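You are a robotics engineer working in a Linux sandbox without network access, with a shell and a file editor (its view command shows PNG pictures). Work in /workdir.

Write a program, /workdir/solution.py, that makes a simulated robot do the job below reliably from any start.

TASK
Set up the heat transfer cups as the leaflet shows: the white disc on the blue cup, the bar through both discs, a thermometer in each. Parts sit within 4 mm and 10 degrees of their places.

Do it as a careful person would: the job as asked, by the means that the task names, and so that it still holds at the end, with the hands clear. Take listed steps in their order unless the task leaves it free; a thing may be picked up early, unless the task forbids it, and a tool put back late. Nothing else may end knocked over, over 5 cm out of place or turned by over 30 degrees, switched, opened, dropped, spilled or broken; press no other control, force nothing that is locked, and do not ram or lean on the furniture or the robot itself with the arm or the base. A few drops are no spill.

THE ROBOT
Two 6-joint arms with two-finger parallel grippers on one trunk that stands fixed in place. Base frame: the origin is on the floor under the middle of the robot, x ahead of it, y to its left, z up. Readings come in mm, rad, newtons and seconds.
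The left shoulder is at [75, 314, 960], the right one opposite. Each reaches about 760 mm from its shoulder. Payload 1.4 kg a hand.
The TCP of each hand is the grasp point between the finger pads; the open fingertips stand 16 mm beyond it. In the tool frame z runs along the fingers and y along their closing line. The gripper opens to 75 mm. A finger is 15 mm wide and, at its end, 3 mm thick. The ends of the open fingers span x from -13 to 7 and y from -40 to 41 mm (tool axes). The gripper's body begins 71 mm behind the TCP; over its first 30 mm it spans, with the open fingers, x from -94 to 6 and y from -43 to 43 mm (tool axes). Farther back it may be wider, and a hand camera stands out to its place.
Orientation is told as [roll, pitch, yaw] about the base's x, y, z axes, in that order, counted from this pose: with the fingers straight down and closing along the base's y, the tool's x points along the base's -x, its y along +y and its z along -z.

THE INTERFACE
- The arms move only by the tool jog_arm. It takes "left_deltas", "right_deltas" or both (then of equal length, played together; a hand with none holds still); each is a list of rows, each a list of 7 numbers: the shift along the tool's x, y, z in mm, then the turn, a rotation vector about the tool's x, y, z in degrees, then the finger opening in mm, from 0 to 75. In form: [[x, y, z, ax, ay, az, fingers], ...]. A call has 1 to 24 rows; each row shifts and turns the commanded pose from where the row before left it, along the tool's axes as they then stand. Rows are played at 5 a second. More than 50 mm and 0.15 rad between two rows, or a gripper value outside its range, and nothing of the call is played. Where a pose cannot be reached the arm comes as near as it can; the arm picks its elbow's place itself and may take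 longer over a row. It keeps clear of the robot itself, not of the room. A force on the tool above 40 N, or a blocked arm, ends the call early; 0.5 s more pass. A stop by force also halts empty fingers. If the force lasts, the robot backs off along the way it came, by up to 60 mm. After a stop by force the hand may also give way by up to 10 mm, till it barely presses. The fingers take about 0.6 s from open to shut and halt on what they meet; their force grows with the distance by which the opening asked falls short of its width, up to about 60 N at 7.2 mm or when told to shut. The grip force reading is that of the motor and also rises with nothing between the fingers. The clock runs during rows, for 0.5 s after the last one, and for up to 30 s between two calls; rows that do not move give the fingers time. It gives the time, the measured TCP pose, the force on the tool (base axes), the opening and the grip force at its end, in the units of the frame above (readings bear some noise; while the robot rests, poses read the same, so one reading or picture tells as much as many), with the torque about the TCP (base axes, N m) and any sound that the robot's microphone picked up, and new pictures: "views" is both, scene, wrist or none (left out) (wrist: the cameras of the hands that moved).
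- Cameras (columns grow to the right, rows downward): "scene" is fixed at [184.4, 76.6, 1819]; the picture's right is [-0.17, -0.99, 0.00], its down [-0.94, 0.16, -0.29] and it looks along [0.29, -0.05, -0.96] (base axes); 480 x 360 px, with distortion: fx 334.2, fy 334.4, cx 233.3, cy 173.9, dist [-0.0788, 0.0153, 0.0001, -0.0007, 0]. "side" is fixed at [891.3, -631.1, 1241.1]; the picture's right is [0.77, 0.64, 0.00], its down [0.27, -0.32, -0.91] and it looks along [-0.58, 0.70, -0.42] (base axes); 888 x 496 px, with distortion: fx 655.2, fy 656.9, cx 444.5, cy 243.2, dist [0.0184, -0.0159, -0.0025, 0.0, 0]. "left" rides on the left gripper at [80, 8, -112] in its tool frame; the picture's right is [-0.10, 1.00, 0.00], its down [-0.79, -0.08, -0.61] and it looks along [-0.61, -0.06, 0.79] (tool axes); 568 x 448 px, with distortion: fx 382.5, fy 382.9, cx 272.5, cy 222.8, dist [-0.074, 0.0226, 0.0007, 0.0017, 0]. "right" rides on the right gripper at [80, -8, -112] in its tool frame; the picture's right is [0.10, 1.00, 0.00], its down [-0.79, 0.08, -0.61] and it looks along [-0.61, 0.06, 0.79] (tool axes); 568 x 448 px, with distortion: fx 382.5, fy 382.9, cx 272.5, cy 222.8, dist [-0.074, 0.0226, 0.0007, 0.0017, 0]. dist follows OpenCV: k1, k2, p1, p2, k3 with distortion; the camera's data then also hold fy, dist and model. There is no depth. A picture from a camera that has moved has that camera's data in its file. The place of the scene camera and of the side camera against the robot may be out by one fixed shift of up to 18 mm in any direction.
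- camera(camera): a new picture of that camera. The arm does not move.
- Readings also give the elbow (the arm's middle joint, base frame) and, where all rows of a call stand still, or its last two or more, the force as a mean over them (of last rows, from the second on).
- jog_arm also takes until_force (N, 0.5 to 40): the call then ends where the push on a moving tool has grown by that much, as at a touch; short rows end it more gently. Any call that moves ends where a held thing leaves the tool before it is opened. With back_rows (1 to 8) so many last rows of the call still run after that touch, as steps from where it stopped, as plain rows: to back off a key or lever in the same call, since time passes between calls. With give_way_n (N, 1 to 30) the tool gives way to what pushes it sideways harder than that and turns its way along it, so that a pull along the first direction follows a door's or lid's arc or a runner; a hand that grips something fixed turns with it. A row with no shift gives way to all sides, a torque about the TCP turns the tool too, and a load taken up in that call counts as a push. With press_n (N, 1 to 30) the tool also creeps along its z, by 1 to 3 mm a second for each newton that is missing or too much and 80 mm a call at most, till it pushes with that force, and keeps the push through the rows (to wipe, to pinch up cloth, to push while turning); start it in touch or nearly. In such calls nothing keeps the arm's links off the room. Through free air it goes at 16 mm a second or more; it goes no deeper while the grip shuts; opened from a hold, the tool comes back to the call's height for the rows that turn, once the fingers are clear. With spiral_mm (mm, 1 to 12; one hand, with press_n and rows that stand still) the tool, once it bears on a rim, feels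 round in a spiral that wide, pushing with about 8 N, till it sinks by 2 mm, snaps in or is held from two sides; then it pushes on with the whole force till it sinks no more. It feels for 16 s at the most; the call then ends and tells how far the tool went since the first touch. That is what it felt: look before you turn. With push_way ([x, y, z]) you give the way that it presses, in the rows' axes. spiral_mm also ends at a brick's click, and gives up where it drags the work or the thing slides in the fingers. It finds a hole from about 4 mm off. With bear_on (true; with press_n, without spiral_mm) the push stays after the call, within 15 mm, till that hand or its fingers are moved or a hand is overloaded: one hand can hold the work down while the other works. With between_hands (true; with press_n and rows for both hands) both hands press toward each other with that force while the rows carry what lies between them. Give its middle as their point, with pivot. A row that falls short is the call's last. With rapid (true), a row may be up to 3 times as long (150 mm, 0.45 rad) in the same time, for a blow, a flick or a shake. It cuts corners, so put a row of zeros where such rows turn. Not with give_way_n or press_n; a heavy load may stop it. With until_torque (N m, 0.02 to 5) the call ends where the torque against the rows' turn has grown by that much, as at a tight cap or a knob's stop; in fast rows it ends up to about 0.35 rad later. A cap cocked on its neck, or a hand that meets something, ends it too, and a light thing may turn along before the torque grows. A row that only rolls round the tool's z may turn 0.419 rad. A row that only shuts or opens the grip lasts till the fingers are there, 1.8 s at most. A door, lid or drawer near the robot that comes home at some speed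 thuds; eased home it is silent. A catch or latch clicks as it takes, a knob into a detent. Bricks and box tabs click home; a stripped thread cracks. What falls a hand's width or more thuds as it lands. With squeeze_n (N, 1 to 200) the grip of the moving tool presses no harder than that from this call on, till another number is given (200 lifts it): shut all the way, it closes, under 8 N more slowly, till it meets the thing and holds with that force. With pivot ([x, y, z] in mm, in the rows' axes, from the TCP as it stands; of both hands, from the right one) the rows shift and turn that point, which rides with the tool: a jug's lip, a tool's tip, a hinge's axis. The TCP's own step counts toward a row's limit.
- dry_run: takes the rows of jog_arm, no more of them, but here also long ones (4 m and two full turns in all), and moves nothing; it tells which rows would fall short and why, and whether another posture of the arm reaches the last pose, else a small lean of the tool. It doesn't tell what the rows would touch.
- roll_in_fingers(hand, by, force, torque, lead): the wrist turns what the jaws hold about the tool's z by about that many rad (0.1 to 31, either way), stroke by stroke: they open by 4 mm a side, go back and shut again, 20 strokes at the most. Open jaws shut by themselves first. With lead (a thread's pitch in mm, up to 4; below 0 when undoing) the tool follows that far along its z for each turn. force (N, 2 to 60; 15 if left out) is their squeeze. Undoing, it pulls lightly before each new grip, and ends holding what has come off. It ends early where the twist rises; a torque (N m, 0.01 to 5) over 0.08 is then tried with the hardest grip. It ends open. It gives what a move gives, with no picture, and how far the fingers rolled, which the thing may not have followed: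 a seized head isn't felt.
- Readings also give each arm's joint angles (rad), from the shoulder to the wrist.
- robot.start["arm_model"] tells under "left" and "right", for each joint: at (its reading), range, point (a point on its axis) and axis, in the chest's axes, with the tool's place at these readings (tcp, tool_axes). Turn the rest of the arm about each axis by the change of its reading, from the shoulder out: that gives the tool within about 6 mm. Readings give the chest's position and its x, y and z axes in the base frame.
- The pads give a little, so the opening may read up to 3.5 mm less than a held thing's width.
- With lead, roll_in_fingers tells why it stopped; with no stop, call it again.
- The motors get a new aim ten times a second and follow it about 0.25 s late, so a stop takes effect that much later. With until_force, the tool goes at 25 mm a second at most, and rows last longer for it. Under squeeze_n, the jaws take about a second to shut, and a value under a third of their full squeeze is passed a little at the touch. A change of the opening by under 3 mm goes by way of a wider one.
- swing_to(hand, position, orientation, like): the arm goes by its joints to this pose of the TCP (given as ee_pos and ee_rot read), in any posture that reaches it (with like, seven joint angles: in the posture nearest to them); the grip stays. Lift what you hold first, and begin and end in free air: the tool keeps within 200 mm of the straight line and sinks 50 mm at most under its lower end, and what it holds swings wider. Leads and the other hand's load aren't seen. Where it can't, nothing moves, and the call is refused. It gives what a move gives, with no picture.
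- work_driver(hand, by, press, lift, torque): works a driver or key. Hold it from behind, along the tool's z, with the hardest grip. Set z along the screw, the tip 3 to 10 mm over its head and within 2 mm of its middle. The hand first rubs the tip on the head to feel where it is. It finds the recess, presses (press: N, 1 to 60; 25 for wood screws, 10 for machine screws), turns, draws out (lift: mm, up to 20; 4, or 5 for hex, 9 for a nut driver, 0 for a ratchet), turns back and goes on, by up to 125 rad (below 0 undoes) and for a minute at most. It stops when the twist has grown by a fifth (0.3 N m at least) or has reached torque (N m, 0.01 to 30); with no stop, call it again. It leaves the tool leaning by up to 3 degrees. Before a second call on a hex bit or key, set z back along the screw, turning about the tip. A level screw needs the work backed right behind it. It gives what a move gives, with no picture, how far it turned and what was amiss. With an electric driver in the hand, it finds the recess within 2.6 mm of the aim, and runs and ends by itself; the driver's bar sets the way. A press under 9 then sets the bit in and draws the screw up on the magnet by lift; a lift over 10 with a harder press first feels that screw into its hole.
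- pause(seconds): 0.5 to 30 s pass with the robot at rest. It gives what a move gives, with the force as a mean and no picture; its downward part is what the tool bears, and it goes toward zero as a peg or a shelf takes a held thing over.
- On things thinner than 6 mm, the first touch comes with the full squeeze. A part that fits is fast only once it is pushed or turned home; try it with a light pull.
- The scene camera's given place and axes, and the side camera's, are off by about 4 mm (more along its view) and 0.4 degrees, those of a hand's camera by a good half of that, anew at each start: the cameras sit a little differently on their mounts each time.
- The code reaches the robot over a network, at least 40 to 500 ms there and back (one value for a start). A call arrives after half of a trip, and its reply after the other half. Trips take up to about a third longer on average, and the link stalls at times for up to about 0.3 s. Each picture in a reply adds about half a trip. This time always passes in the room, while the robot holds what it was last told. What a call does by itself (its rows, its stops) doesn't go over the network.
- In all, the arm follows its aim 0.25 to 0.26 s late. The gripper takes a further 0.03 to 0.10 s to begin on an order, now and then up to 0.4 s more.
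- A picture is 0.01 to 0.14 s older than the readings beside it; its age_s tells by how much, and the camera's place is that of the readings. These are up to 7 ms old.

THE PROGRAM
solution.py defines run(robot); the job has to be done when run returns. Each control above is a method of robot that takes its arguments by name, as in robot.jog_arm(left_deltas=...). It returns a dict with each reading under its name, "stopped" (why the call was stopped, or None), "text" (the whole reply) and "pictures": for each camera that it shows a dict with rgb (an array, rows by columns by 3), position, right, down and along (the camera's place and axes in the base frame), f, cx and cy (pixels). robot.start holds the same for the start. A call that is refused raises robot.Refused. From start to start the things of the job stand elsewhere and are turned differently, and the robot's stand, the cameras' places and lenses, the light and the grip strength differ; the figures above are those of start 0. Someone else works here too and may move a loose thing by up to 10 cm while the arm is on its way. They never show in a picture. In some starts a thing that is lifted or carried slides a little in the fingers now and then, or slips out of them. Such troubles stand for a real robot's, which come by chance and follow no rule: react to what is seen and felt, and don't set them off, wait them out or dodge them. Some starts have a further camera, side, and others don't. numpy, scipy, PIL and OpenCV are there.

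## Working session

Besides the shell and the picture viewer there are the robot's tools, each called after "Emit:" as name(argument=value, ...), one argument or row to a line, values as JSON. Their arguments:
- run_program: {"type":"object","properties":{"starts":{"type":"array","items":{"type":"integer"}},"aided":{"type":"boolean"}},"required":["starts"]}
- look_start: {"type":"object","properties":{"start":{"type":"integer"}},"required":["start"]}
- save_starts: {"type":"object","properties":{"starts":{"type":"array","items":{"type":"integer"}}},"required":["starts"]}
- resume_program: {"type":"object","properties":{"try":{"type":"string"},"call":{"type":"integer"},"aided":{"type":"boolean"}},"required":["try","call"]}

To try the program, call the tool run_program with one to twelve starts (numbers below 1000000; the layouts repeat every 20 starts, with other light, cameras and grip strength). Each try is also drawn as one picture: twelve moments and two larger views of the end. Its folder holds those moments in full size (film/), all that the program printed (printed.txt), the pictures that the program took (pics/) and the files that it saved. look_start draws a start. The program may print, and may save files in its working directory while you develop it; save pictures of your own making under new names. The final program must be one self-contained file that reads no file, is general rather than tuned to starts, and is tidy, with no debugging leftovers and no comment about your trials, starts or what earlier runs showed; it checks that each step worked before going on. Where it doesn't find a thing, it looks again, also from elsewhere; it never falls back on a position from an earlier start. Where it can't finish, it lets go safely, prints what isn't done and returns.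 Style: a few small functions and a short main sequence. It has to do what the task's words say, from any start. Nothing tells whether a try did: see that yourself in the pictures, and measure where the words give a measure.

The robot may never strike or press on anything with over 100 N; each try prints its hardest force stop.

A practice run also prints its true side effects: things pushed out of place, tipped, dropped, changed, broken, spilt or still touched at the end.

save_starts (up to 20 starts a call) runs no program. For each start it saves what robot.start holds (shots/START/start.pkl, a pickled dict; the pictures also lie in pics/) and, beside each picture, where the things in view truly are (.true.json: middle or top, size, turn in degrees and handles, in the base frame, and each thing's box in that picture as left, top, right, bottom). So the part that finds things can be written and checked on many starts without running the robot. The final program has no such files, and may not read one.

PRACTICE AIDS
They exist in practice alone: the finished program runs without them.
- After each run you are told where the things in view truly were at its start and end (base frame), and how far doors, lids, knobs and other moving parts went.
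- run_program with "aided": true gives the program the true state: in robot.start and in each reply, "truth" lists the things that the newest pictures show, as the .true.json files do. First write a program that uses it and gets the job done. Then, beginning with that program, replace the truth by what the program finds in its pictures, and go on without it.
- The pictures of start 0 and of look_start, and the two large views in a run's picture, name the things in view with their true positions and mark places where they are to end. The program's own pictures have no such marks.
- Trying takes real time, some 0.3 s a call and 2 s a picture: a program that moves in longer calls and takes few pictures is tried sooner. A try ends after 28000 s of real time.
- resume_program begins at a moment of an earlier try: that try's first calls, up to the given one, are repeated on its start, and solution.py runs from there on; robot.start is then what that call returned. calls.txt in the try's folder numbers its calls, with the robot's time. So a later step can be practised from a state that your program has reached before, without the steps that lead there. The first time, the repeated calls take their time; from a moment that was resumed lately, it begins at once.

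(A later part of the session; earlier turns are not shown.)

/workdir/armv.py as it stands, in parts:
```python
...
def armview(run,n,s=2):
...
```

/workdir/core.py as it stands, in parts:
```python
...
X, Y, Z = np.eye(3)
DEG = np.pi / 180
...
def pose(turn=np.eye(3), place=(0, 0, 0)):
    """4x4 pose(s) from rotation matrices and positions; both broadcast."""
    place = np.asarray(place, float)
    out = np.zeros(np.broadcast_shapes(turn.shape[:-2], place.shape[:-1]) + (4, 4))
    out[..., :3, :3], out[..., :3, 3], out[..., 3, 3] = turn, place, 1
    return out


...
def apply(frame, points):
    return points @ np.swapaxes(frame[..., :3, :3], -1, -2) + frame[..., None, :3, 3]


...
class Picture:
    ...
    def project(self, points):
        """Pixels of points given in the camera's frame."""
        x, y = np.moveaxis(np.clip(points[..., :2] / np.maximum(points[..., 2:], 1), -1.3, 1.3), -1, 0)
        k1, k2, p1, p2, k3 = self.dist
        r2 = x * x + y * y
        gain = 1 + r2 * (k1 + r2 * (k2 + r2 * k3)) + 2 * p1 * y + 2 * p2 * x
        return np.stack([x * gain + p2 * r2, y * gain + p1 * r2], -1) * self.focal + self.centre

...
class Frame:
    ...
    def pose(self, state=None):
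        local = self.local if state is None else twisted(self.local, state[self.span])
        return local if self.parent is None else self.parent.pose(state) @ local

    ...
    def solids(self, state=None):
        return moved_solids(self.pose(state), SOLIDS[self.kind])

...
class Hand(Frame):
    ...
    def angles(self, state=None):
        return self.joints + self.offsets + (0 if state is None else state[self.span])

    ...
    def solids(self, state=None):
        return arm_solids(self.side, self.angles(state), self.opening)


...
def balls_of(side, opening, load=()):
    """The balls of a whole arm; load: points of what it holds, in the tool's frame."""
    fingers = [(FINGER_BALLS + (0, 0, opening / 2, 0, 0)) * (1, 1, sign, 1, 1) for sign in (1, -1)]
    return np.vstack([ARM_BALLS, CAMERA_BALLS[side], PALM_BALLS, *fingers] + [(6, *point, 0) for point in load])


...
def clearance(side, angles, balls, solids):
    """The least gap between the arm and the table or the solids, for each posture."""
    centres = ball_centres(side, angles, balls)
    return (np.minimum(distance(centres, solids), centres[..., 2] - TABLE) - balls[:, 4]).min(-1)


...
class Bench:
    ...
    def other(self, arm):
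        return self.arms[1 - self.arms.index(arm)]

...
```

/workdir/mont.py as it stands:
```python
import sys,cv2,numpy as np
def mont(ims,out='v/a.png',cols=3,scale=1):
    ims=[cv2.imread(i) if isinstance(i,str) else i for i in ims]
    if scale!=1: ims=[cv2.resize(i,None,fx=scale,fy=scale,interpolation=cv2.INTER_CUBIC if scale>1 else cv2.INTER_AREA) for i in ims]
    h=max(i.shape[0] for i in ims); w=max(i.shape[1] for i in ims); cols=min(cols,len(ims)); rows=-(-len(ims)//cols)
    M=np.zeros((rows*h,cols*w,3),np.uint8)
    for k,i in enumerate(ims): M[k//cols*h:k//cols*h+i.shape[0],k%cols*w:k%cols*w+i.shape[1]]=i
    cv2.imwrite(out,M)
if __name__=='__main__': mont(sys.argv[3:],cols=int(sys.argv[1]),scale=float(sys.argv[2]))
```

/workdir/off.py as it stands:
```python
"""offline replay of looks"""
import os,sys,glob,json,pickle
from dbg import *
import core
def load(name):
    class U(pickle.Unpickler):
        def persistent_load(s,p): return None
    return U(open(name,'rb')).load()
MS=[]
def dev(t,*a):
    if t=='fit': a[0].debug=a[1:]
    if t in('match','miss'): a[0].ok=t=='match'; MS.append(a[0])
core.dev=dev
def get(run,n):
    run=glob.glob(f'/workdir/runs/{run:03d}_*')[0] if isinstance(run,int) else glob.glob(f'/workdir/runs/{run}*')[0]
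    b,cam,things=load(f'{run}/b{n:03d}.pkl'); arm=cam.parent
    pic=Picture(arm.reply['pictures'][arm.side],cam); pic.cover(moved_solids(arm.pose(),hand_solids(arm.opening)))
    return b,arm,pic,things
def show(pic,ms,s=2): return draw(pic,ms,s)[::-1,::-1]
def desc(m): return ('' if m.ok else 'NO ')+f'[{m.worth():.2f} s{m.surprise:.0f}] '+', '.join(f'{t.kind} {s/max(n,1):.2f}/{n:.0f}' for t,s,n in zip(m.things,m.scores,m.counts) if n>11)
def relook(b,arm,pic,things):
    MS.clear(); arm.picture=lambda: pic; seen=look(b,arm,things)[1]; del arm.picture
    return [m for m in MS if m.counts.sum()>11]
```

```bash
cd /workdir && cat > st2.py <<'E'
import re,glob,sys,collections,numpy as np
sh=collections.defaultdict(list); su=collections.defaultdict(list)
for f in sorted(glob.glob(f'runs/{sys.argv[1]}*/log.txt')):
    if 'start44' in f: continue
    for l in open(f):
        m=re.match(r'pic (\d+) c\d+ t\d+ (left|right) (.*)',l)
        if not m: continue
        for g in m[3].split(' | '):
            h=re.match(r'(NO)?\[(\S+) s(\d+)\] (.*)',g)
            if not h or not h[4]: continue
            th=[(t.split()[0],*map(float,t.split()[1].split('/'))) for t in h[4].split(',')]
            for k,s,n in th:
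                if n>60: sh[k,bool(h[1])].append((s*n/(n+12),f[9:16],m[1]))
            if not h[1]: su[th[0][0],len(th)>1].append((int(h[3]),f[9:16],m[1]))
for k in sorted(sh): v=sorted(sh[k]); print(k,len(v),np.percentile([x[0] for x in v],[1,5,25,50,90]).round(2),[(round(a,2),b,c) for a,b,c in (v[-4:] if k[1] else v[:4])])
for k in sorted(su): v=sorted(su[k]); print(k,len(v),np.percentile([x[0] for x in v],[50,90,97,99]).round(0),v[-4:])
E
python st2.py 015
```

```text
('bar', False) 389 [0.43 0.47 0.54 0.58 0.69] [(0.37, 'start49', '112'), (0.4, 'start49', '113'), (0.41, 'start55', '197'), (0.42, 'start49', '122')]
('blc', False) 186 [0.42 0.49 0.58 0.67 0.83] [(0.41, 'start55', '152'), (0.41, 'start48', '70'), (0.42, 'start49', '56'), (0.43, 'start49', '67')]
('blc', True) 1 [0.3 0.3 0.3 0.3 0.3] [(0.3, 'start49', '46')]
('bli', False) 430 [0.5  0.55 0.63 0.69 0.85] [(0.42, 'start52', '71'), (0.44, 'start50', '14'), (0.44, 'start55', '166'), (0.48, 'start51', '111')]
('bli', True) 1 [0.03 0.03 0.03 0.03 0.03] [(0.03, 'start47', '45')]
('blo', False) 69 [0.73 0.77 0.79 0.82 0.85] [(0.7, 'start52', '20'), (0.75, 'start41', '126'), (0.75, 'start52', '75'), (0.77, 'start40', '39')]
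('hol', False) 900 [0.59 0.65 0.72 0.77 0.85] [(0.55, 'start41', '46'), (0.56, 'start45', '74'), (0.56, 'start41', '45'), (0.56, 'start41', '54')]
('sle', False) 1356 [0.46 0.51 0.61 0.67 0.77] [(0.4, 'start55', '234'), (0.42, 'start41', '66'), (0.43, 'start55', '130'), (0.45, 'start41', '60')]
('sta', False) 62 [0.73 0.75 0.82 0.84 0.87] [(0.72, 'start55', '170'), (0.73, 'start50', '77'), (0.73, 'start50', '98'), (0.75, 'start48', '76')]
('the', False) 608 [0.43 0.47 0.56 0.61 0.74] [(0.26, 'start45', '152'), (0.39, 'start51', '96'), (0.4, 'start55', '227'), (0.41, 'start55', '198')]
('the', True) 33 [0.04 0.04 0.09 0.12 0.21] [(0.21, 'start48', '165'), (0.22, 'start48', '159'), (0.22, 'start48', '146'), (0.26, 'start48', '145')]
('whc', False) 237 [0.45 0.5  0.68 0.76 0.87] [(0.43, 'start45', '82'), (0.44, 'start49', '51'), (0.45, 'start51', '58'), (0.45, 'start49', '53')]
('whi', False) 712 [0.44 0.52 0.62 0.73 0.84] [(0.4, 'start41', '50'), (0.41, 'start41', '52'), (0.42, 'start41', '46'), (0.42, 'start41', '47')]
('whi', True) 3 [0.35 0.35 0.36 0.37 0.4 ] [(0.35, 'start55', '136'), (0.37, 'start55', '101'), (0.41, 'start41', '45')]
('bar', False) 115 [ 2.  7. 15. 19.] [(16, 'start40', '90'), (16, 'start55', '175'), (19, 'start52', '22'), (24, 'start55', '174')]
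('bar', True) 6 [ 6. 14. 17. 18.] [(5, 'start49', '125'), (7, 'start49', '104'), (9, 'start48', '138'), (19, 'start55', '243')]
('blc', False) 104 [1. 5. 6. 8.] [(6, 'start48', '36'), (7, 'start45', '7'), (8, 'start47', '43'), (11, 'start49', '40')]
('blc', True) 2 [6. 7. 7. 7.] [(5, 'start55', '141'), (7, 'start55', '94')]
('bli', False) 209 [0. 3. 5. 7.] [(7, 'start47', '47'), (7, 'start49', '4'), (8, 'start51', '34'), (13, 'start47', '48')]
('bli', True) 3 [3. 7. 8. 8.] [(2, 'start48', '143'), (3, 'start45', '122'), (8, 'start47', '112')]
('blo', False) 8 [2. 2. 2. 2.] [(2, 'start46', '36'), (2, 'start49', '57'), (2, 'start51', '44'), (2, 'start55', '138')]
('blo', True) 76 [ 3. 12. 18. 32.] [(16, 'start51', '77'), (18, 'start41', '69'), (28, 'start46', '96'), (44, 'start40', '96')]
('hol', False) 133 [2. 5. 6. 9.] [(7, 'start51', '2'), (9, 'start47', '47'), (9, 'start50', '2'), (11, 'start46', '3')]
('hol', True) 845 [ 6. 15. 22. 31.] [(39, 'start41', '50'), (39, 'start49', '81'), (50, 'start52', '35'), (66, 'start45', '152')]
('sle', False) 241 [ 2.  9. 23. 35.] [(34, 'start55', '19'), (36, 'start40', '11'), (39, 'start47', '16'), (40, 'start49', '11')]
('sle', True) 3 [ 8. 15. 16. 17.] [(1, 'start55', '39'), (8, 'start40', '42'), (17, 'start55', '43')]
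('sta', False) 30 [ 4. 11. 16. 19.] [(11, 'start52', '96'), (12, 'start46', '18'), (15, 'start46', '66'), (21, 'start40', '87')]
('sta', True) 56 [ 2.  5. 10. 15.] [(7, 'start52', '61'), (8, 'start48', '76'), (14, 'start55', '170'), (17, 'start46', '64')]
('the', False) 413 [ 1.  7. 14. 19.] [(21, 'start49', '110'), (22, 'start41', '85'), (29, 'start45', '108'), (39, 'start55', '226')]
('the', True) 9 [5. 7. 9. 9.] [(5, 'start49', '85'), (7, 'start48', '91'), (7, 'start48', '92'), (9, 'start55', '187')]
('whc', False) 132 [ 1.  6.  9. 13.] [(9, 'start50', '98'), (12, 'start47', '30'), (14, 'start50', '14'), (14, 'start50', '77')]
('whi', False) 343 [ 1.  3.  7. 10.] [(11, 'start52', '43'), (17, 'start40', '64'), (20, 'start41', '49'), (43, 'start55', '143')]
('whi', True) 27 [ 4. 11. 19. 22.] [(10, 'start51', '106'), (12, 'start47', '125'), (18, 'start45', '118'), (23, 'start45', '150')]
```

```bash
cd /workdir && python mont.py 3 0.55 runs/015_start48/o14[0-5].jpg
```

```text
(no output)
```

View /workdir/v/a.png

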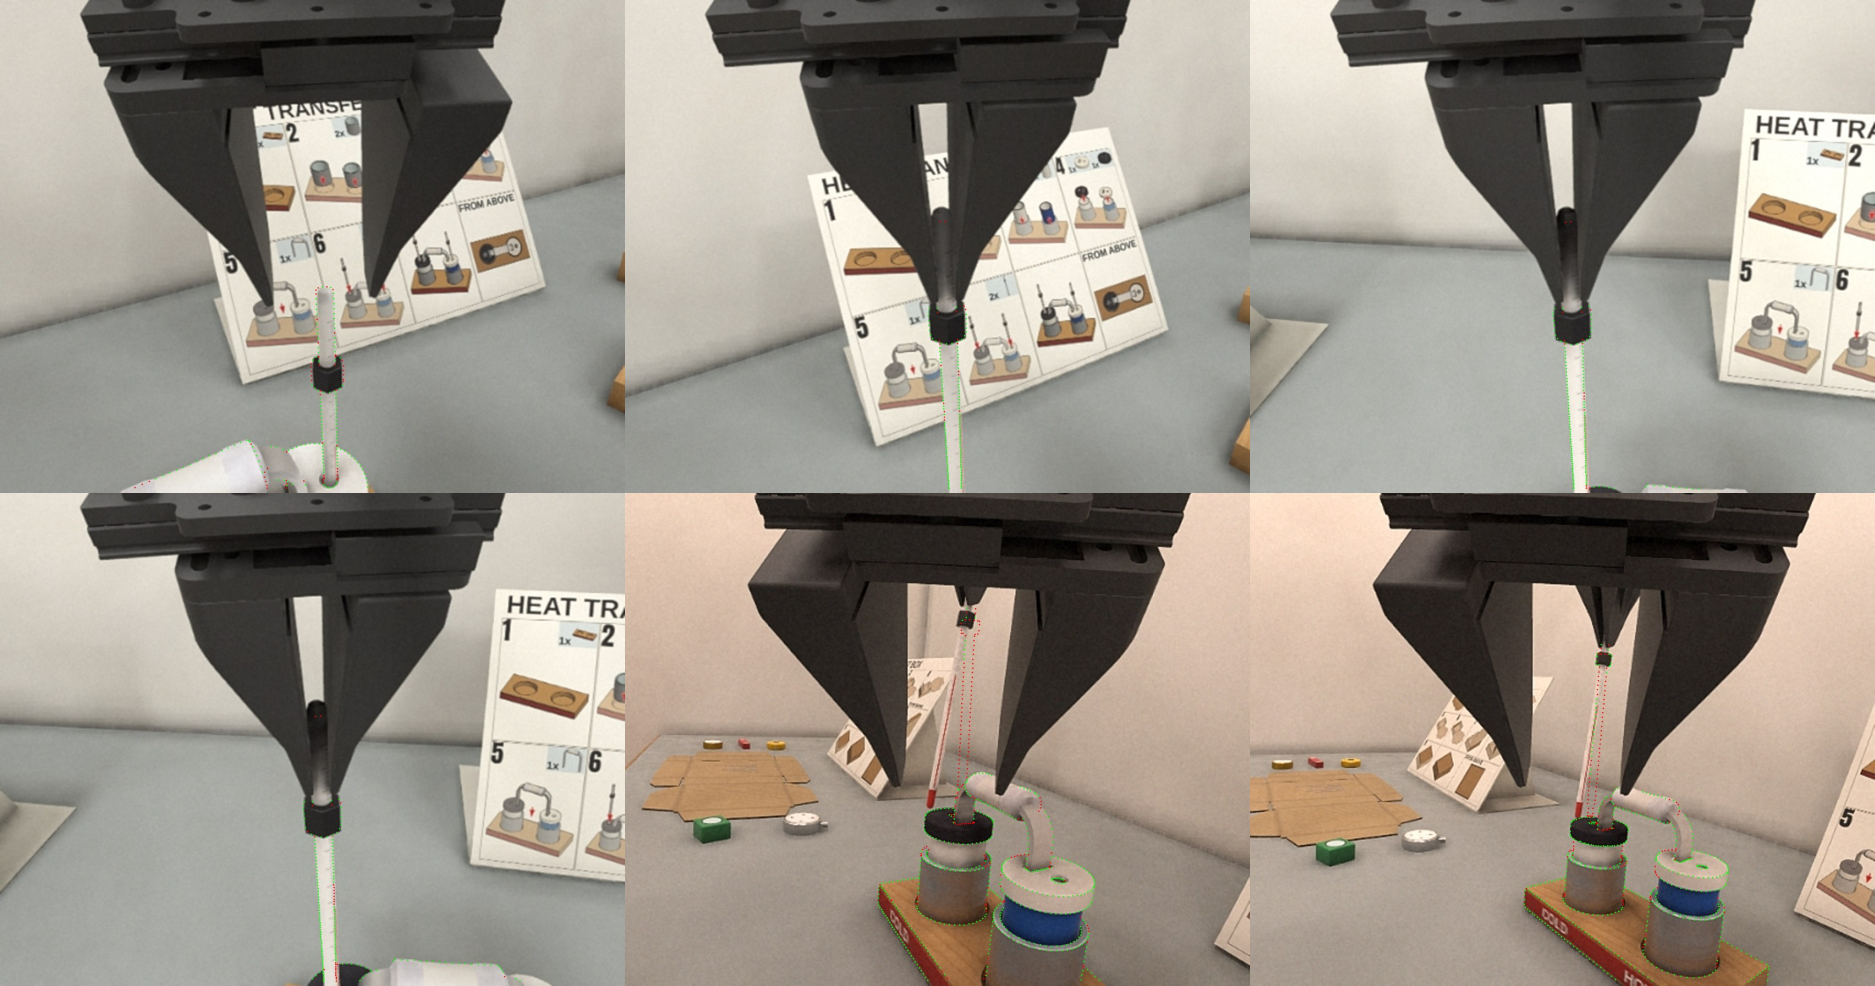

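```bash
cd /workdir && sed -n 145,225p runs/015_start55/log.txt | cut -c1-190
```

```text
=== STEP 4 after call 244 t 576 real 438
pic  slot white disc 0 1.00/0.67
pic 56 c249 t598 right [0.86 s0] whi 0.93/182 | [0.86 s0] whi 0.93/182
PLAN white disc [ 320.4 -249.6  740. ] yaw 113 left pitch 48 cost 4.8 direct
pic  slot white disc 0 0.90/0.58
pic 57 c256 t626 left [0.57 s2] whi 0.63/172 | [0.58 s0] whi 0.63/172
pic  slot white disc 0 0.86/0.58
pic 58 c258 t630 left [0.58 s4] whi 0.64/176 | [0.59 s1] whi 0.64/176
pic  slot white disc 0 0.92/0.57
pic 59 c260 t633 left [0.69 s1] whi 0.73/241 | [0.69 s0] whi 0.73/241
  grip c267 opening 56.3 force 27.2 point [-2.  -1.6 10.6]
pic 60 c269 t652 left [0.60 s5] whi 0.67/197
pic 61 c273 t666 left [0.70 s11] hol 0.87/26,blc 0.70/143,sle 0.83/138,whc 0.61/36 | NO[0.33 s0] sle 0.54/24 | [0.56 s0] whi 0.60/197
pic 62 c277 t674 left [0.69 s4] hol 0.87/29,blc 0.63/152,sle 0.82/148,sle 0.57/33,whc 0.69/44 | [0.57 s0] whi 0.62/196
pic 63 c281 t690 right [0.72 s2] hol 0.87/193,sle 0.61/65,sle 0.57/63 | NO[0.30 s1] blc 0.38/53 | NO[0.17 s0] whc 0.34/16 | NO[0.24 s1] whi 0.32/51
pic 64 c284 t700 right [0.70 s4] hol 0.82/159,sle 0.61/64,sle 0.66/77,whc 0.73/81 | NO[0.27 s0] blc 0.35/53 | [0.44 s2] whi 0.57/56
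pic 65 c286 t708 right [0.69 s3] hol 0.82/208,sle 0.64/46,sle 0.62/70,whc 0.58/75 | NO[0.27 s0] blc 0.42/29 | [0.38 s1] whi 0.54/37
pic 66 c288 t715 right [0.72 s2] hol 0.86/196,sle 0.60/65,sle 0.59/64 | NO[0.30 s0] blc 0.39/54 | NO[0.18 s0] whc 0.33/19 | NO[0.26 s1] whi 0.34/51
   trim [1.6 0.8]
pic 67 c290 t719 left [0.68 s10] hol 0.90/39,blc 0.66/122,sle 0.80/153,sle 0.60/41,whc 0.57/29 | [0.57 s0] whi 0.62/195
pic 68 c291 t721 right [0.72 s2] hol 0.87/196,sle 0.61/65,sle 0.58/62 | NO[0.32 s0] blc 0.44/41 | NO[0.11 s0] whc 0.23/14 | NO[0.23 s1] whi 0.30/50
   trim [1.3 0.9]
pic 69 c293 t724 left [0.69 s2] hol 0.88/36,blc 0.68/122,sle 0.80/154,sle 0.56/37,whc 0.55/31 | [0.58 s0] whi 0.63/194
pic 70 c294 t727 right [0.73 s2] hol 0.87/196,sle 0.63/65,sle 0.59/63 | NO[0.32 s1] blc 0.44/41 | NO[0.15 s0] whc 0.28/17 | NO[0.23 s1] whi 0.30/49
   trim [1.]
  hover c294 xyz [ 2.2 -0.4 14.8] rot [ 0.6 -1.5  1. ] sd 0.53 point [-1.8  1.   9.3]
    lower 11.3 xyz [ 1.3 -0.3 12.1] rot [ 0.4 -1.3  0.9] F [-0.8  0.5  1.2]
    lower 7.8 xyz [-0.2  1.2  8.5] rot [ 0.1 -0.5  1. ] F [-2.4  2.1  1.9]
    lower 4.3 xyz [-0.   1.2  8.2] rot [ 0.1 -0.6  1. ] F [-2.4  2.   4.2]
    lower 0.8 xyz [0.3 2.2 8. ] rot [ 0.3 -0.4  0.9] F [-1.4  1.   4.6]
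pic 71 c303 t740 left [0.68 s6] hol 0.87/34,blc 0.63/132,sle 0.80/152,sle 0.60/36 | [0.36 s3] whc 0.58/27 | [0.57 s0] whi 0.61/198
   trim [2.3 2.3 1.2 1.  1.  1.5]
pic 72 c310 t754 left [0.70 s4] hol 0.91/45,blc 0.66/110,sle 0.79/156,sle 0.63/46,whc 0.62/42 | [0.55 s0] whi 0.59/198
pic 73 c311 t756 right [0.70 s3] hol 0.87/196,blc 0.50/36,sle 0.59/65,sle 0.61/60 | NO[0.16 s0] whc 0.32/15 | NO[0.29 s1] whi 0.38/51
pic 74 c313 t761 right [0.73 s2] hol 0.86/200,sle 0.63/65,sle 0.61/48,whc 0.64/37 | NO[0.31 s1] blc 0.43/39 | [0.47 s2] whi 0.61/56
   trim [0.9]
  hover c313 xyz [ 2.6 -1.2 12.9] rot [ 0.6 -1.7 -0.1] sd 0.60 point [-1.8  1.   9.3]
    lower 9.4 xyz [ 2.2 -0.9 11.2] rot [ 0.5 -1.6 -0.1] F [-2.3  1.6  0.6]
    lower 5.9 xyz [ 1.3 -1.2  8.6] rot [ 0.3 -1.3 -0.1] F [-1.2  1.9  0.9]
    lower 2.4 xyz [ 1.6 -1.1  8.2] rot [ 0.5 -1.2  0.1] F [-1.9  1.2  2.2]
pic 75 c321 t773 left [0.69 s7] hol 0.87/28,blc 0.66/152,sle 0.82/148,sle 0.53/32,whc 0.67/42 | [0.56 s0] whi 0.61/193
pic 76 c323 t779 right [0.72 s2] hol 0.87/194,sle 0.62/65,sle 0.56/63 | NO[0.28 s1] blc 0.36/54 | NO[0.23 s0] whc 0.41/19 | NO[0.32 s4] whi 0.44/48
pic 77 c326 t788 right [0.68 s4] hol 0.81/162,sle 0.56/65,sle 0.61/77,whc 0.73/81 | NO[0.26 s0] blc 0.34/53 | [0.41 s2] whi 0.53/58
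pic 78 c328 t796 right [0.68 s5] hol 0.82/211,sle 0.63/45,sle 0.60/70,whc 0.57/75 | NO[0.29 s0] blc 0.44/29 | [0.45 s3] whi 0.65/36
pic 79 c330 t803 right [0.73 s2] hol 0.87/194,sle 0.62/65,sle 0.62/63 | NO[0.30 s1] blc 0.38/54 | NO[0.21 s1] whc 0.39/18 | [0.36 s5] whi 0.50/47
   trim [2.1 0.6]
pic 80 c332 t807 left [0.70 s5] hol 0.91/50,blc 0.64/103,sle 0.79/158,sle 0.67/50,whc 0.65/45 | [0.55 s2] whi 0.60/193
pic 81 c333 t809 right [0.71 s2] hol 0.87/194,blc 0.54/31,sle 0.62/65,sle 0.60/55 | NO[0.25 s0] whc 0.46/19 | NO[0.29 s0] whi 0.38/47
   trim [1.2 1. ]
pic 82 c335 t812 left [0.71 s6] hol 0.90/48,blc 0.68/108,sle 0.81/158,sle 0.67/50,whc 0.62/42 | [0.56 s1] whi 0.61/194
pic 83 c336 t815 right [0.71 s3] hol 0.87/194,blc 0.49/35,sle 0.63/65,sle 0.62/57 | NO[0.21 s0] whc 0.41/17 | NO[0.33 s1] whi 0.43/50
   trim [0.5]
  hover c336 xyz [ 3.  -1.2 12.3] rot [ 0.3 -0.8  0.1] sd 0.51 point [-2.   1.   9.6]
    lower 8.8 xyz [ 3.6 -1.4 12. ] rot [ 0.4 -0.9  0.2] F [-0.5 -0.1  0.7]
    lower 5.3 xyz [ 2.4 -1.8  8.7] rot [ 0.1 -0.7  0.2] F [-0.7  1.   1.1]
    lower 1.8 xyz [ 1.6 -0.8  8.5] rot [ 0.1 -0.4  0.5] F [-2.7  2.5  2.3]
pic 84 c344 t826 left [0.67 s9] hol 0.88/32,blc 0.61/152,sle 0.82/149,sle 0.53/33,whc 0.70/50 | [0.55 s1] whi 0.59/197
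pic 85 c346 t833 right [0.72 s2] hol 0.87/199,sle 0.59/66,sle 0.60/56,whc 0.63/35 | NO[0.30 s0] blc 0.39/51 | [0.42 s5] whi 0.55/55
pic 86 c349 t842 right [0.69 s2] hol 0.83/159,sle 0.56/65,sle 0.65/77,whc 0.71/81 | NO[0.27 s1] blc 0.36/51 | [0.45 s3] whi 0.58/56
pic 87 c352 t853 right [0.67 s2] hol 0.82/209,sle 0.62/65,sle 0.57/60,whc 0.50/59 | NO[0.27 s1] blc 0.35/54 | NO[0.23 s3] whi 0.32/45
pic 88 c354 t860 right [0.73 s1] hol 0.87/199,sle 0.61/65,sle 0.65/54,whc 0.62/34 | NO[0.32 s0] blc 0.41/53 | [0.42 s7] whi 0.57/54
   trim [2.4 2.9 0.8 2.6 1.9 1.2]
pic 89 c361 t873 left [0.71 s3] hol 0.91/53,blc 0.64/104,sle 0.80/160,sle 0.64/51 | NO[0.33 s1] whc 0.53/24 | [0.53 s3] whi 0.59/194
pic 90 c362 t876 right [0.71 s2] hol 0.88/197,sle 0.57/66,sle 0.57/45,whc 0.63/40 | NO[0.29 s0] blc 0.41/36 | [0.48 s2] whi 0.57/85
   trim [0.9]
  hover c362 xyz [ 0.2  0.8 11.1] rot [ 0.7 -0.1 -0.3] sd 0.58 point [-2.3  1.   9.9]
    lower 7.6 xyz [-0.8  1.4  8.3] rot [ 0.6  0.3 -0.2] F [-2.   2.   2.2]
    lower 4.1 xyz [-0.7  1.9  7.9] rot [ 0.7  0.4 -0.3] F [-2.8  1.   4.1]
    lower 0.6 xyz [-0.3  3.5  7.7] rot [ 1.2  0.8 -0.3] F [-2.1  0.3  3.8]
pic 91 c370 t887 left [0.68 s10] hol 0.88/38,blc 0.61/145,sle 0.83/149,sle 0.58/39,whc 0.72/55 | [0.56 s0] whi 0.60/194
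   trim [2.5 1.2 2.3 0.7]
pic 92 c374 t895 left [0.70 s4] hol 0.91/54,blc 0.63/99,sle 0.81/160,sle 0.66/53,whc 0.55/29 | [0.55 s0] whi 0.59/196
pic 93 c375 t898 right [0.70 s3] hol 0.86/198,sle 0.56/66,sle 0.56/43,whc 0.62/34 | NO[0.30 s0] blc 0.43/36 | [0.41 s3] whi 0.50/83
   trim [1.]
  hover c375 xyz [ 0.4 -1.  10.8] rot [ 0.8 -0.7  0.7] sd 0.60 point [-2.1  1.   9.8]
    lower 7.3 xyz [ 0.7 -1.2  9.3] rot [ 0.7 -0.7  0.8] F [-1.1  0.6  1.1]
    lower 3.8 xyz [0.1 0.  7.9] rot [ 0.7 -0.1  0.8] F [-1.8  3.2  3.3]
    lower 0.3 xyz [1.2 1.3 7.4] rot [1.1 0.3 0.7] F [-3.2  2.   4.3]
TROUBLE c380 the white disc does not go in @ ['deliver:1545', 'put_in:1519']
pic 94 c386 t923 left [0.71 s7] blc 0.73/147,sle 0.84/133,whc 0.65/36 | NO[0.29 s0] sle 0.62/13 | [0.57 s0] whi 0.62/193
pic 95 c390 t930 left [0.71 s4] hol 0.87/26,blc 0.69/149,sle 0.82/144,sle 0.54/29,whc 0.75/55 | [0.57 s0] whi 0.62/193
```

```bash
cd /workdir && export OMP_NUM_THREADS=1 OPENBLAS_NUM_THREADS=1 && cat > t13.py <<'E'
from off import *
np.set_printoptions(precision=1,suppress=True,linewidth=170)
import sys
for run,n in [('015_start48',141),('015_start48',142),('015_start48',93),('015_start48',94),('015_start45',105),('015_start45',106)]:
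    b,arm,pic,things=get(run,n); p=arm.load; L0=p.local.copy()
    ms=relook(b,arm,pic,things)
    sw=lambda L: np.degrees(np.arctan2(L[0,2],-L[2,2]))
    print(run,n,'swing',round(sw(L0),1),'->',round(sw(p.local),1),'pt',apply(L0,184*Z[None])[0],apply(p.local,184*Z[None])[0],'sd',np.sqrt(b.world.cov[p.span,p.span].diagonal()[3:5].sum())/DEG,[desc(m) for m in ms])
    if n in(141,105):
        m=[m for m in ms if p in m.things][0]; e,px,no,of,me=m.debug
        e=np.vstack(e); r=np.hypot(e[:,0],e[:,1])
        for z0 in range(0,200,20):
            k=(e[:,2]>=z0)&(e[:,2]<z0+20)&(r<4)&(me>.3)
            if k.any(): print('  z',z0,k.sum(),of[k&(no[:,0]>0)].mean().round(2),of[k&(no[:,0]<0)].mean().round(2))
        cv2.imwrite(f'v/p{n}.png',show(pic,ms,4)[600:1800,800:1600])
E
python t13.py 2>&1 | grep -v -i -E 'warn|ret ='; python mont.py 2 0.8 v/p141.png v/p105.png
```

```text
  if k.any(): print('  z',z0,k.sum(),of[k&(no[:,0]>0)].mean().round(2),of[k&(no[:,0]<0)].mean().round(2))
015_start48 141 swing -28.1 -> -18.8 pt [-3.7  0.   3.9] [-4.3 -0.2  8. ] sd 1.098988306399222 ['[0.65 s15] thermometer 0.79/142']
  z 20 16 -0.11 0.15
  z 40 18 0.16 0.16
  z 60 18 0.44 0.19
  z 80 14 0.5 -0.16
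  z 100 19 -0.64 -0.13
  z 120 18 -0.19 0.06
  z 140 2 0.03 0.1
  z 160 2 0.12 -0.29
015_start48 142 swing -18.8 -> -18.3 pt [-4.3 -0.2  8. ] [-4.3 -0.2  8.3] sd 0.9661086370556599 ['NO [0.44 s1] ', '[0.75 s0] thermometer 0.83/144']
015_start48 93 swing -79.9 -> -81.7 pt [-5.3 -0.   1.5] [-4.3 -0.1 -0.9] sd 0.6824634231012272 ['[0.54 s0] thermometer 0.80/32', '[0.56 s4] thermometer 0.65/124']
015_start48 94 swing -81.7 -> -81.8 pt [-4.3 -0.1 -0.9] [-4.3 -0.  -1.1] sd 0.6465668066203979 ['[0.50 s8] thermometer 0.60/123']
015_start45 105 swing -51.9 -> -46.9 pt [-4.4  0.   2.6] [-3.1  0.2 -0.2] sd 1.2019323812001963 ['[0.61 s1] thermometer 0.74/72', '[0.63 s9] thermometer 0.76/102']
  z 80 2 0.11 -0.02
  z 100 22 0.04 0.02
  z 120 21 0.41 0.51
  z 140 7 0.55 0.77
  z 160 4 0.46 0.32
  z 180 2 -0.57 nan
015_start45 106 swing -46.9 -> -46.1 pt [-3.1  0.2 -0.2] [-2.7  0.2 -0.9] sd 0.9991033076242908 ['[0.76 s1] thermometer 0.87/102']
```

View /workdir/v/a.png

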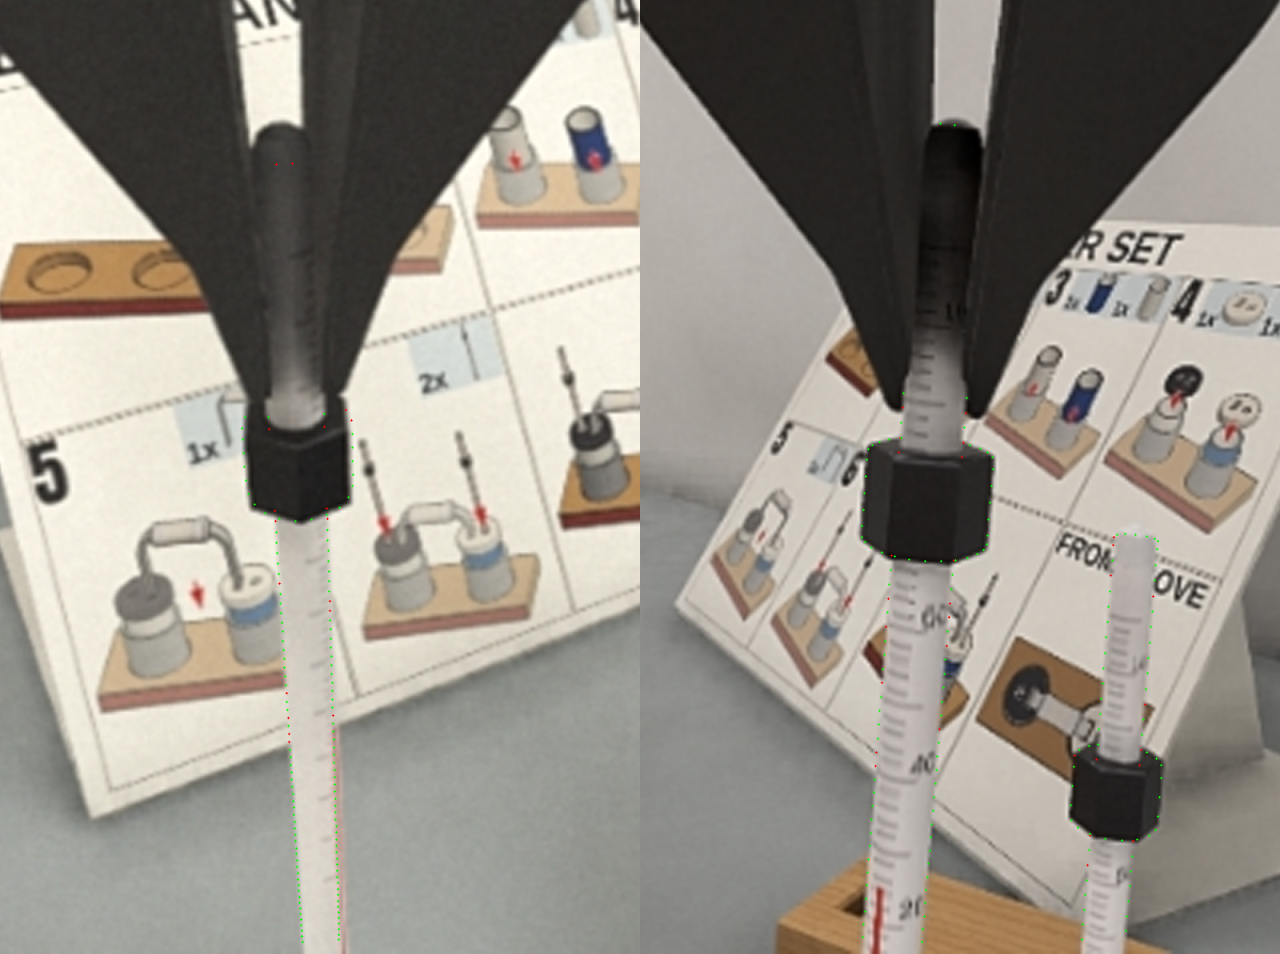

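```bash
cd /workdir && python mont.py 2 0.8 runs/015_start55/o069.jpg runs/015_start55/o070.jpg runs/015_start40/o019.jpg runs/015_start40/o020.jpg
```

```text
(no output)
```

View /workdir/v/a.png

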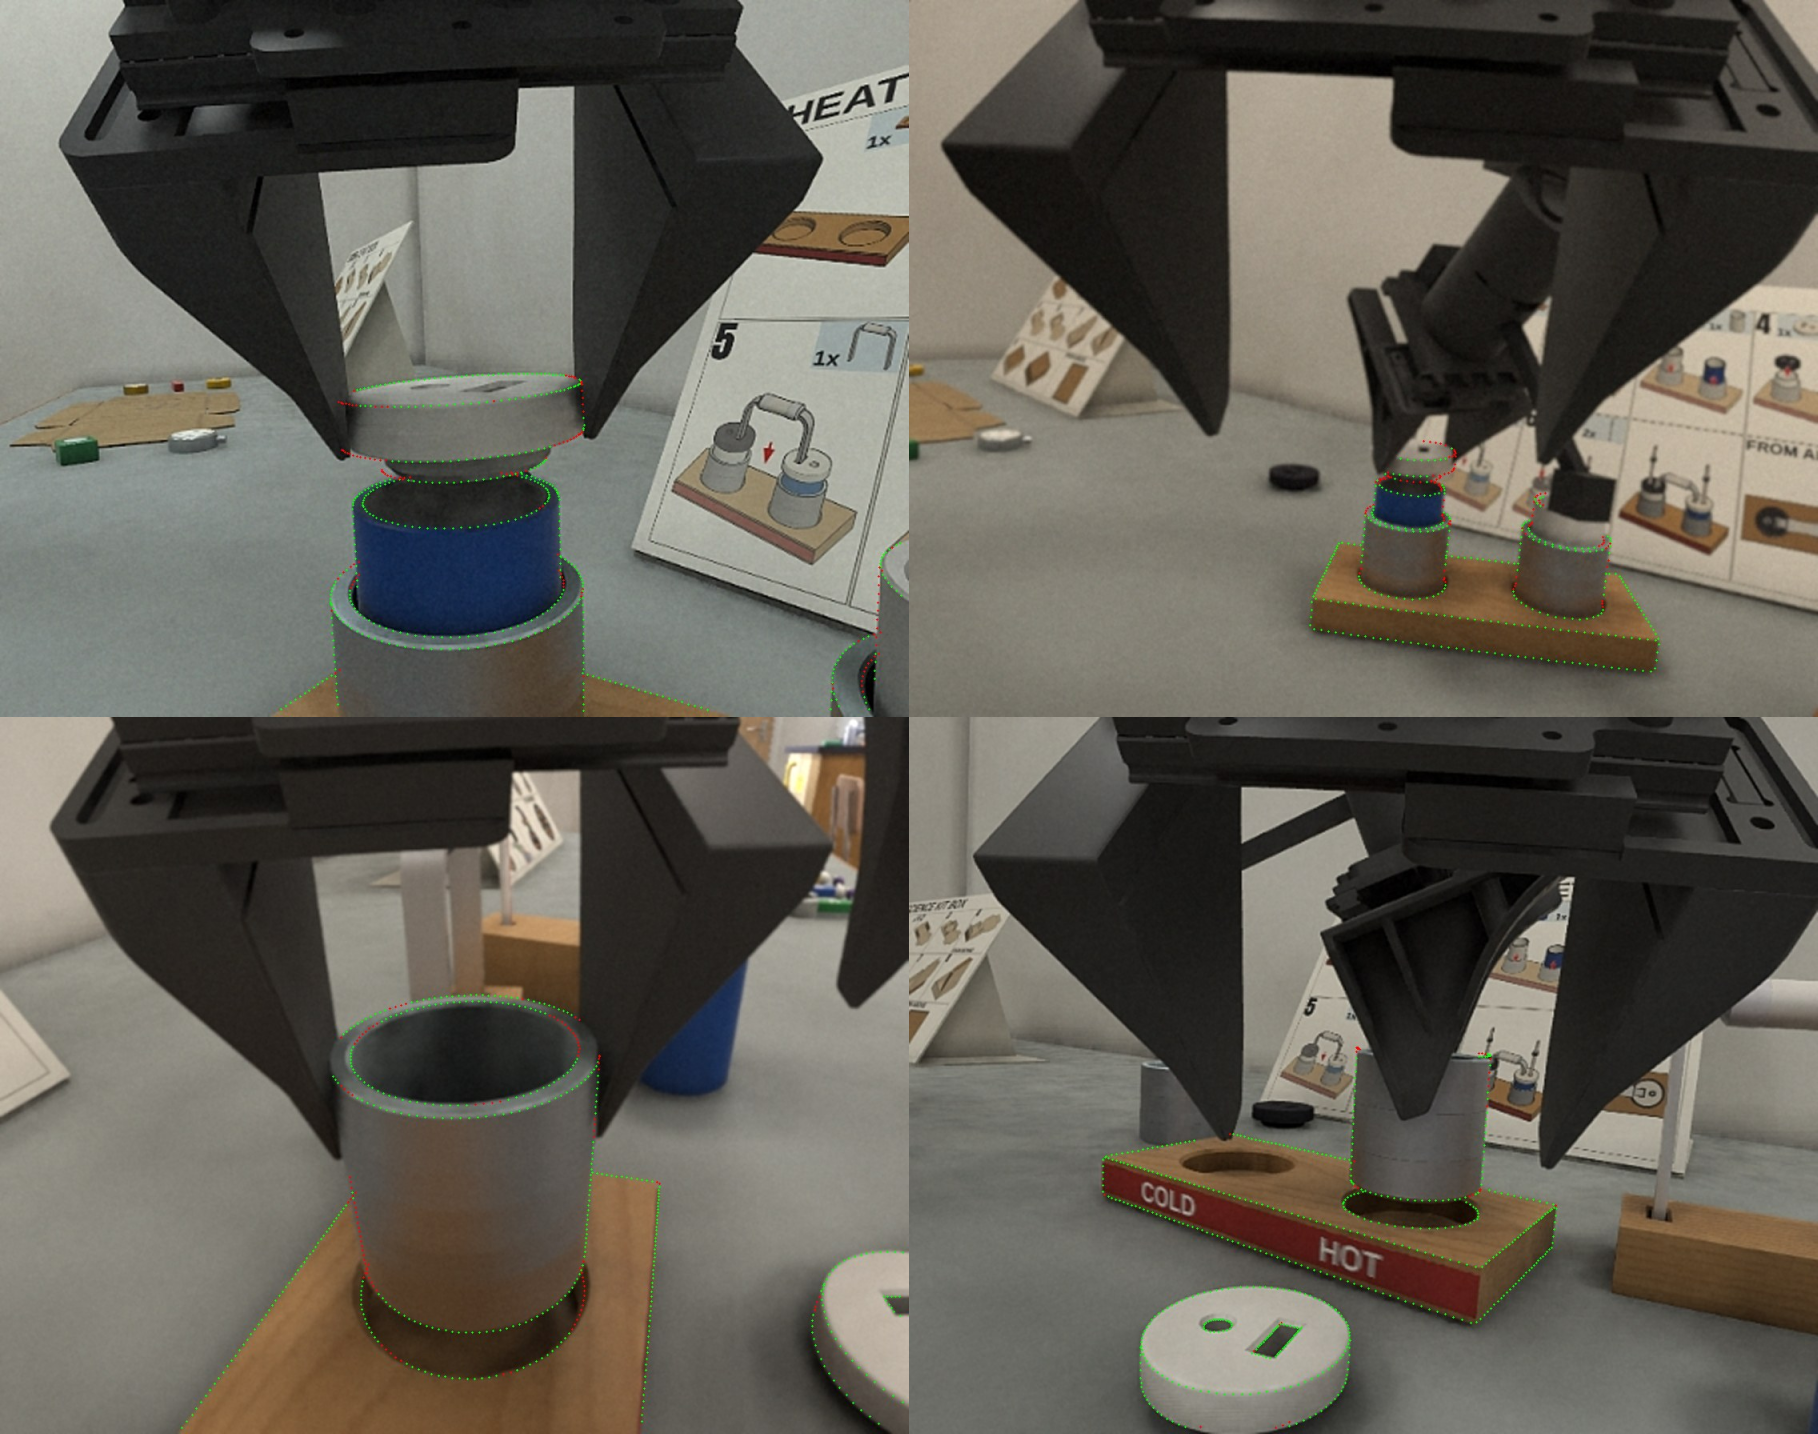

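```bash
cd /workdir && cat armv.py; cat dbg.py | head -40
```

```text
import sys; sys.path.insert(0,'/workdir')
from off import *
def armview(run,n,s=2):
    b,arm,pic,things=get(run,n); relook(b,arm,pic,things); o=b.other(arm)
    im=cv2.resize((255*(pic.rgb[...,::-1]/255)**.6).astype(np.uint8),None,fx=s,fy=s,interpolation=cv2.INTER_CUBIC)
    B=balls_of(o.side,o.opening); C=apply(inv(pic.camera.pose()),ball_centres(o.side,o.angles(),B))
    for c,bl in zip(C,B):
        if c[2]<40: continue
        ax=unit(c); d=np.linalg.norm(c); a=np.arcsin(min(1,bl[4]/d)); P=pic.project(100*(np.cos(a)*ax+np.sin(a)*circle(ax,40,2*np.pi)))
        cv2.polylines(im,[np.round(P*s).astype(np.int32)],True,{1:(255,0,0),2:(0,200,0),3:(0,0,255),4:(0,255,255),6:(255,0,255)}[int(bl[0])],1)
    return im[::-1,::-1]
if __name__=='__main__': mont([armview(sys.argv[i],int(sys.argv[i+1])) for i in range(1,len(sys.argv),2)],cols=2,scale=.75)
import pickle,json,glob,time
from core import *
from mont import mont
np.set_printoptions(precision=2,suppress=True,linewidth=170)
KIND={'weighted cup holder':'holder','small sleeve':'sleeve','small white cup':'white cup','small blue cup':'blue cup','small white disc':'white disc','small black disc':'black disc','small wrapped bar':'bar','short thermometer':'thermometer','bar stand':'stand','drilled block':'block','heat transfer leaflet':'leaflet'}
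def true_pose(t): return upright(t['centre'][0],t['centre'][1],t['foot_top_z'][0],t['yaw']*DEG)
def campose(p): return pose(np.array([p['right'],p['down'],p['along']]).T,p['position'])
def ortho(T):
    u,_,v=np.linalg.svd(T[:3,:3]); return pose(u@v,T[:3,3])
def draw(pic,matches,s=2,mask=False):
    im=cv2.resize(pic.rgb[...,::-1].astype(np.uint8),None,fx=s,fy=s,interpolation=cv2.INTER_CUBIC)
    if mask:
        c,_=cv2.findContours(cv2.resize(pic.covered.astype(np.uint8),None,fx=s,fy=s),cv2.RETR_LIST,cv2.CHAIN_APPROX_NONE); cv2.drawContours(im,c,-1,(255,255,0),1)
    for m in matches:
        if not hasattr(m,'debug'): continue
        e,px,n,o,me=m.debug
        for p,oo,mm in zip(px,o,me):
            cv2.circle(im,tuple(np.round((p+.5)*s-.5).astype(int)),1 if s>1 else 0,(0,255,0) if mm>.4 and abs(oo)<1.2 else (0,0,255),-1)
    return im
```

```bash
cd /workdir && export OMP_NUM_THREADS=1 && cat > t14.py <<'E'
from armv import *
ims=[]
for n in (64,65,70,74):
    im=armview('015_start55',n,4); b,arm,pic,th=get('015_start55',n); o=b.other(arm)
    c=pic.project(apply(inv(pic.camera.pose()),apply(o.pose(),np.array([[70,9,-100.]]))))[0]; x,y=((pic.size-c)*4).astype(int)
    im=np.pad(im,((500,500),(500,500),(0,0))); ims.append(im[y+100:y+900,x+50:x+950])
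    print(n,clearance(o.side,o.angles(),balls_of(o.side,o.opening),b.world.solids(but=[o,o.load,arm])))
mont(ims,cols=2,scale=1)
E
python t14.py
```

```text
64 15.33648681640625
65 15.3992919921875
70 11.68023681640625
74 9.7022705078125
```

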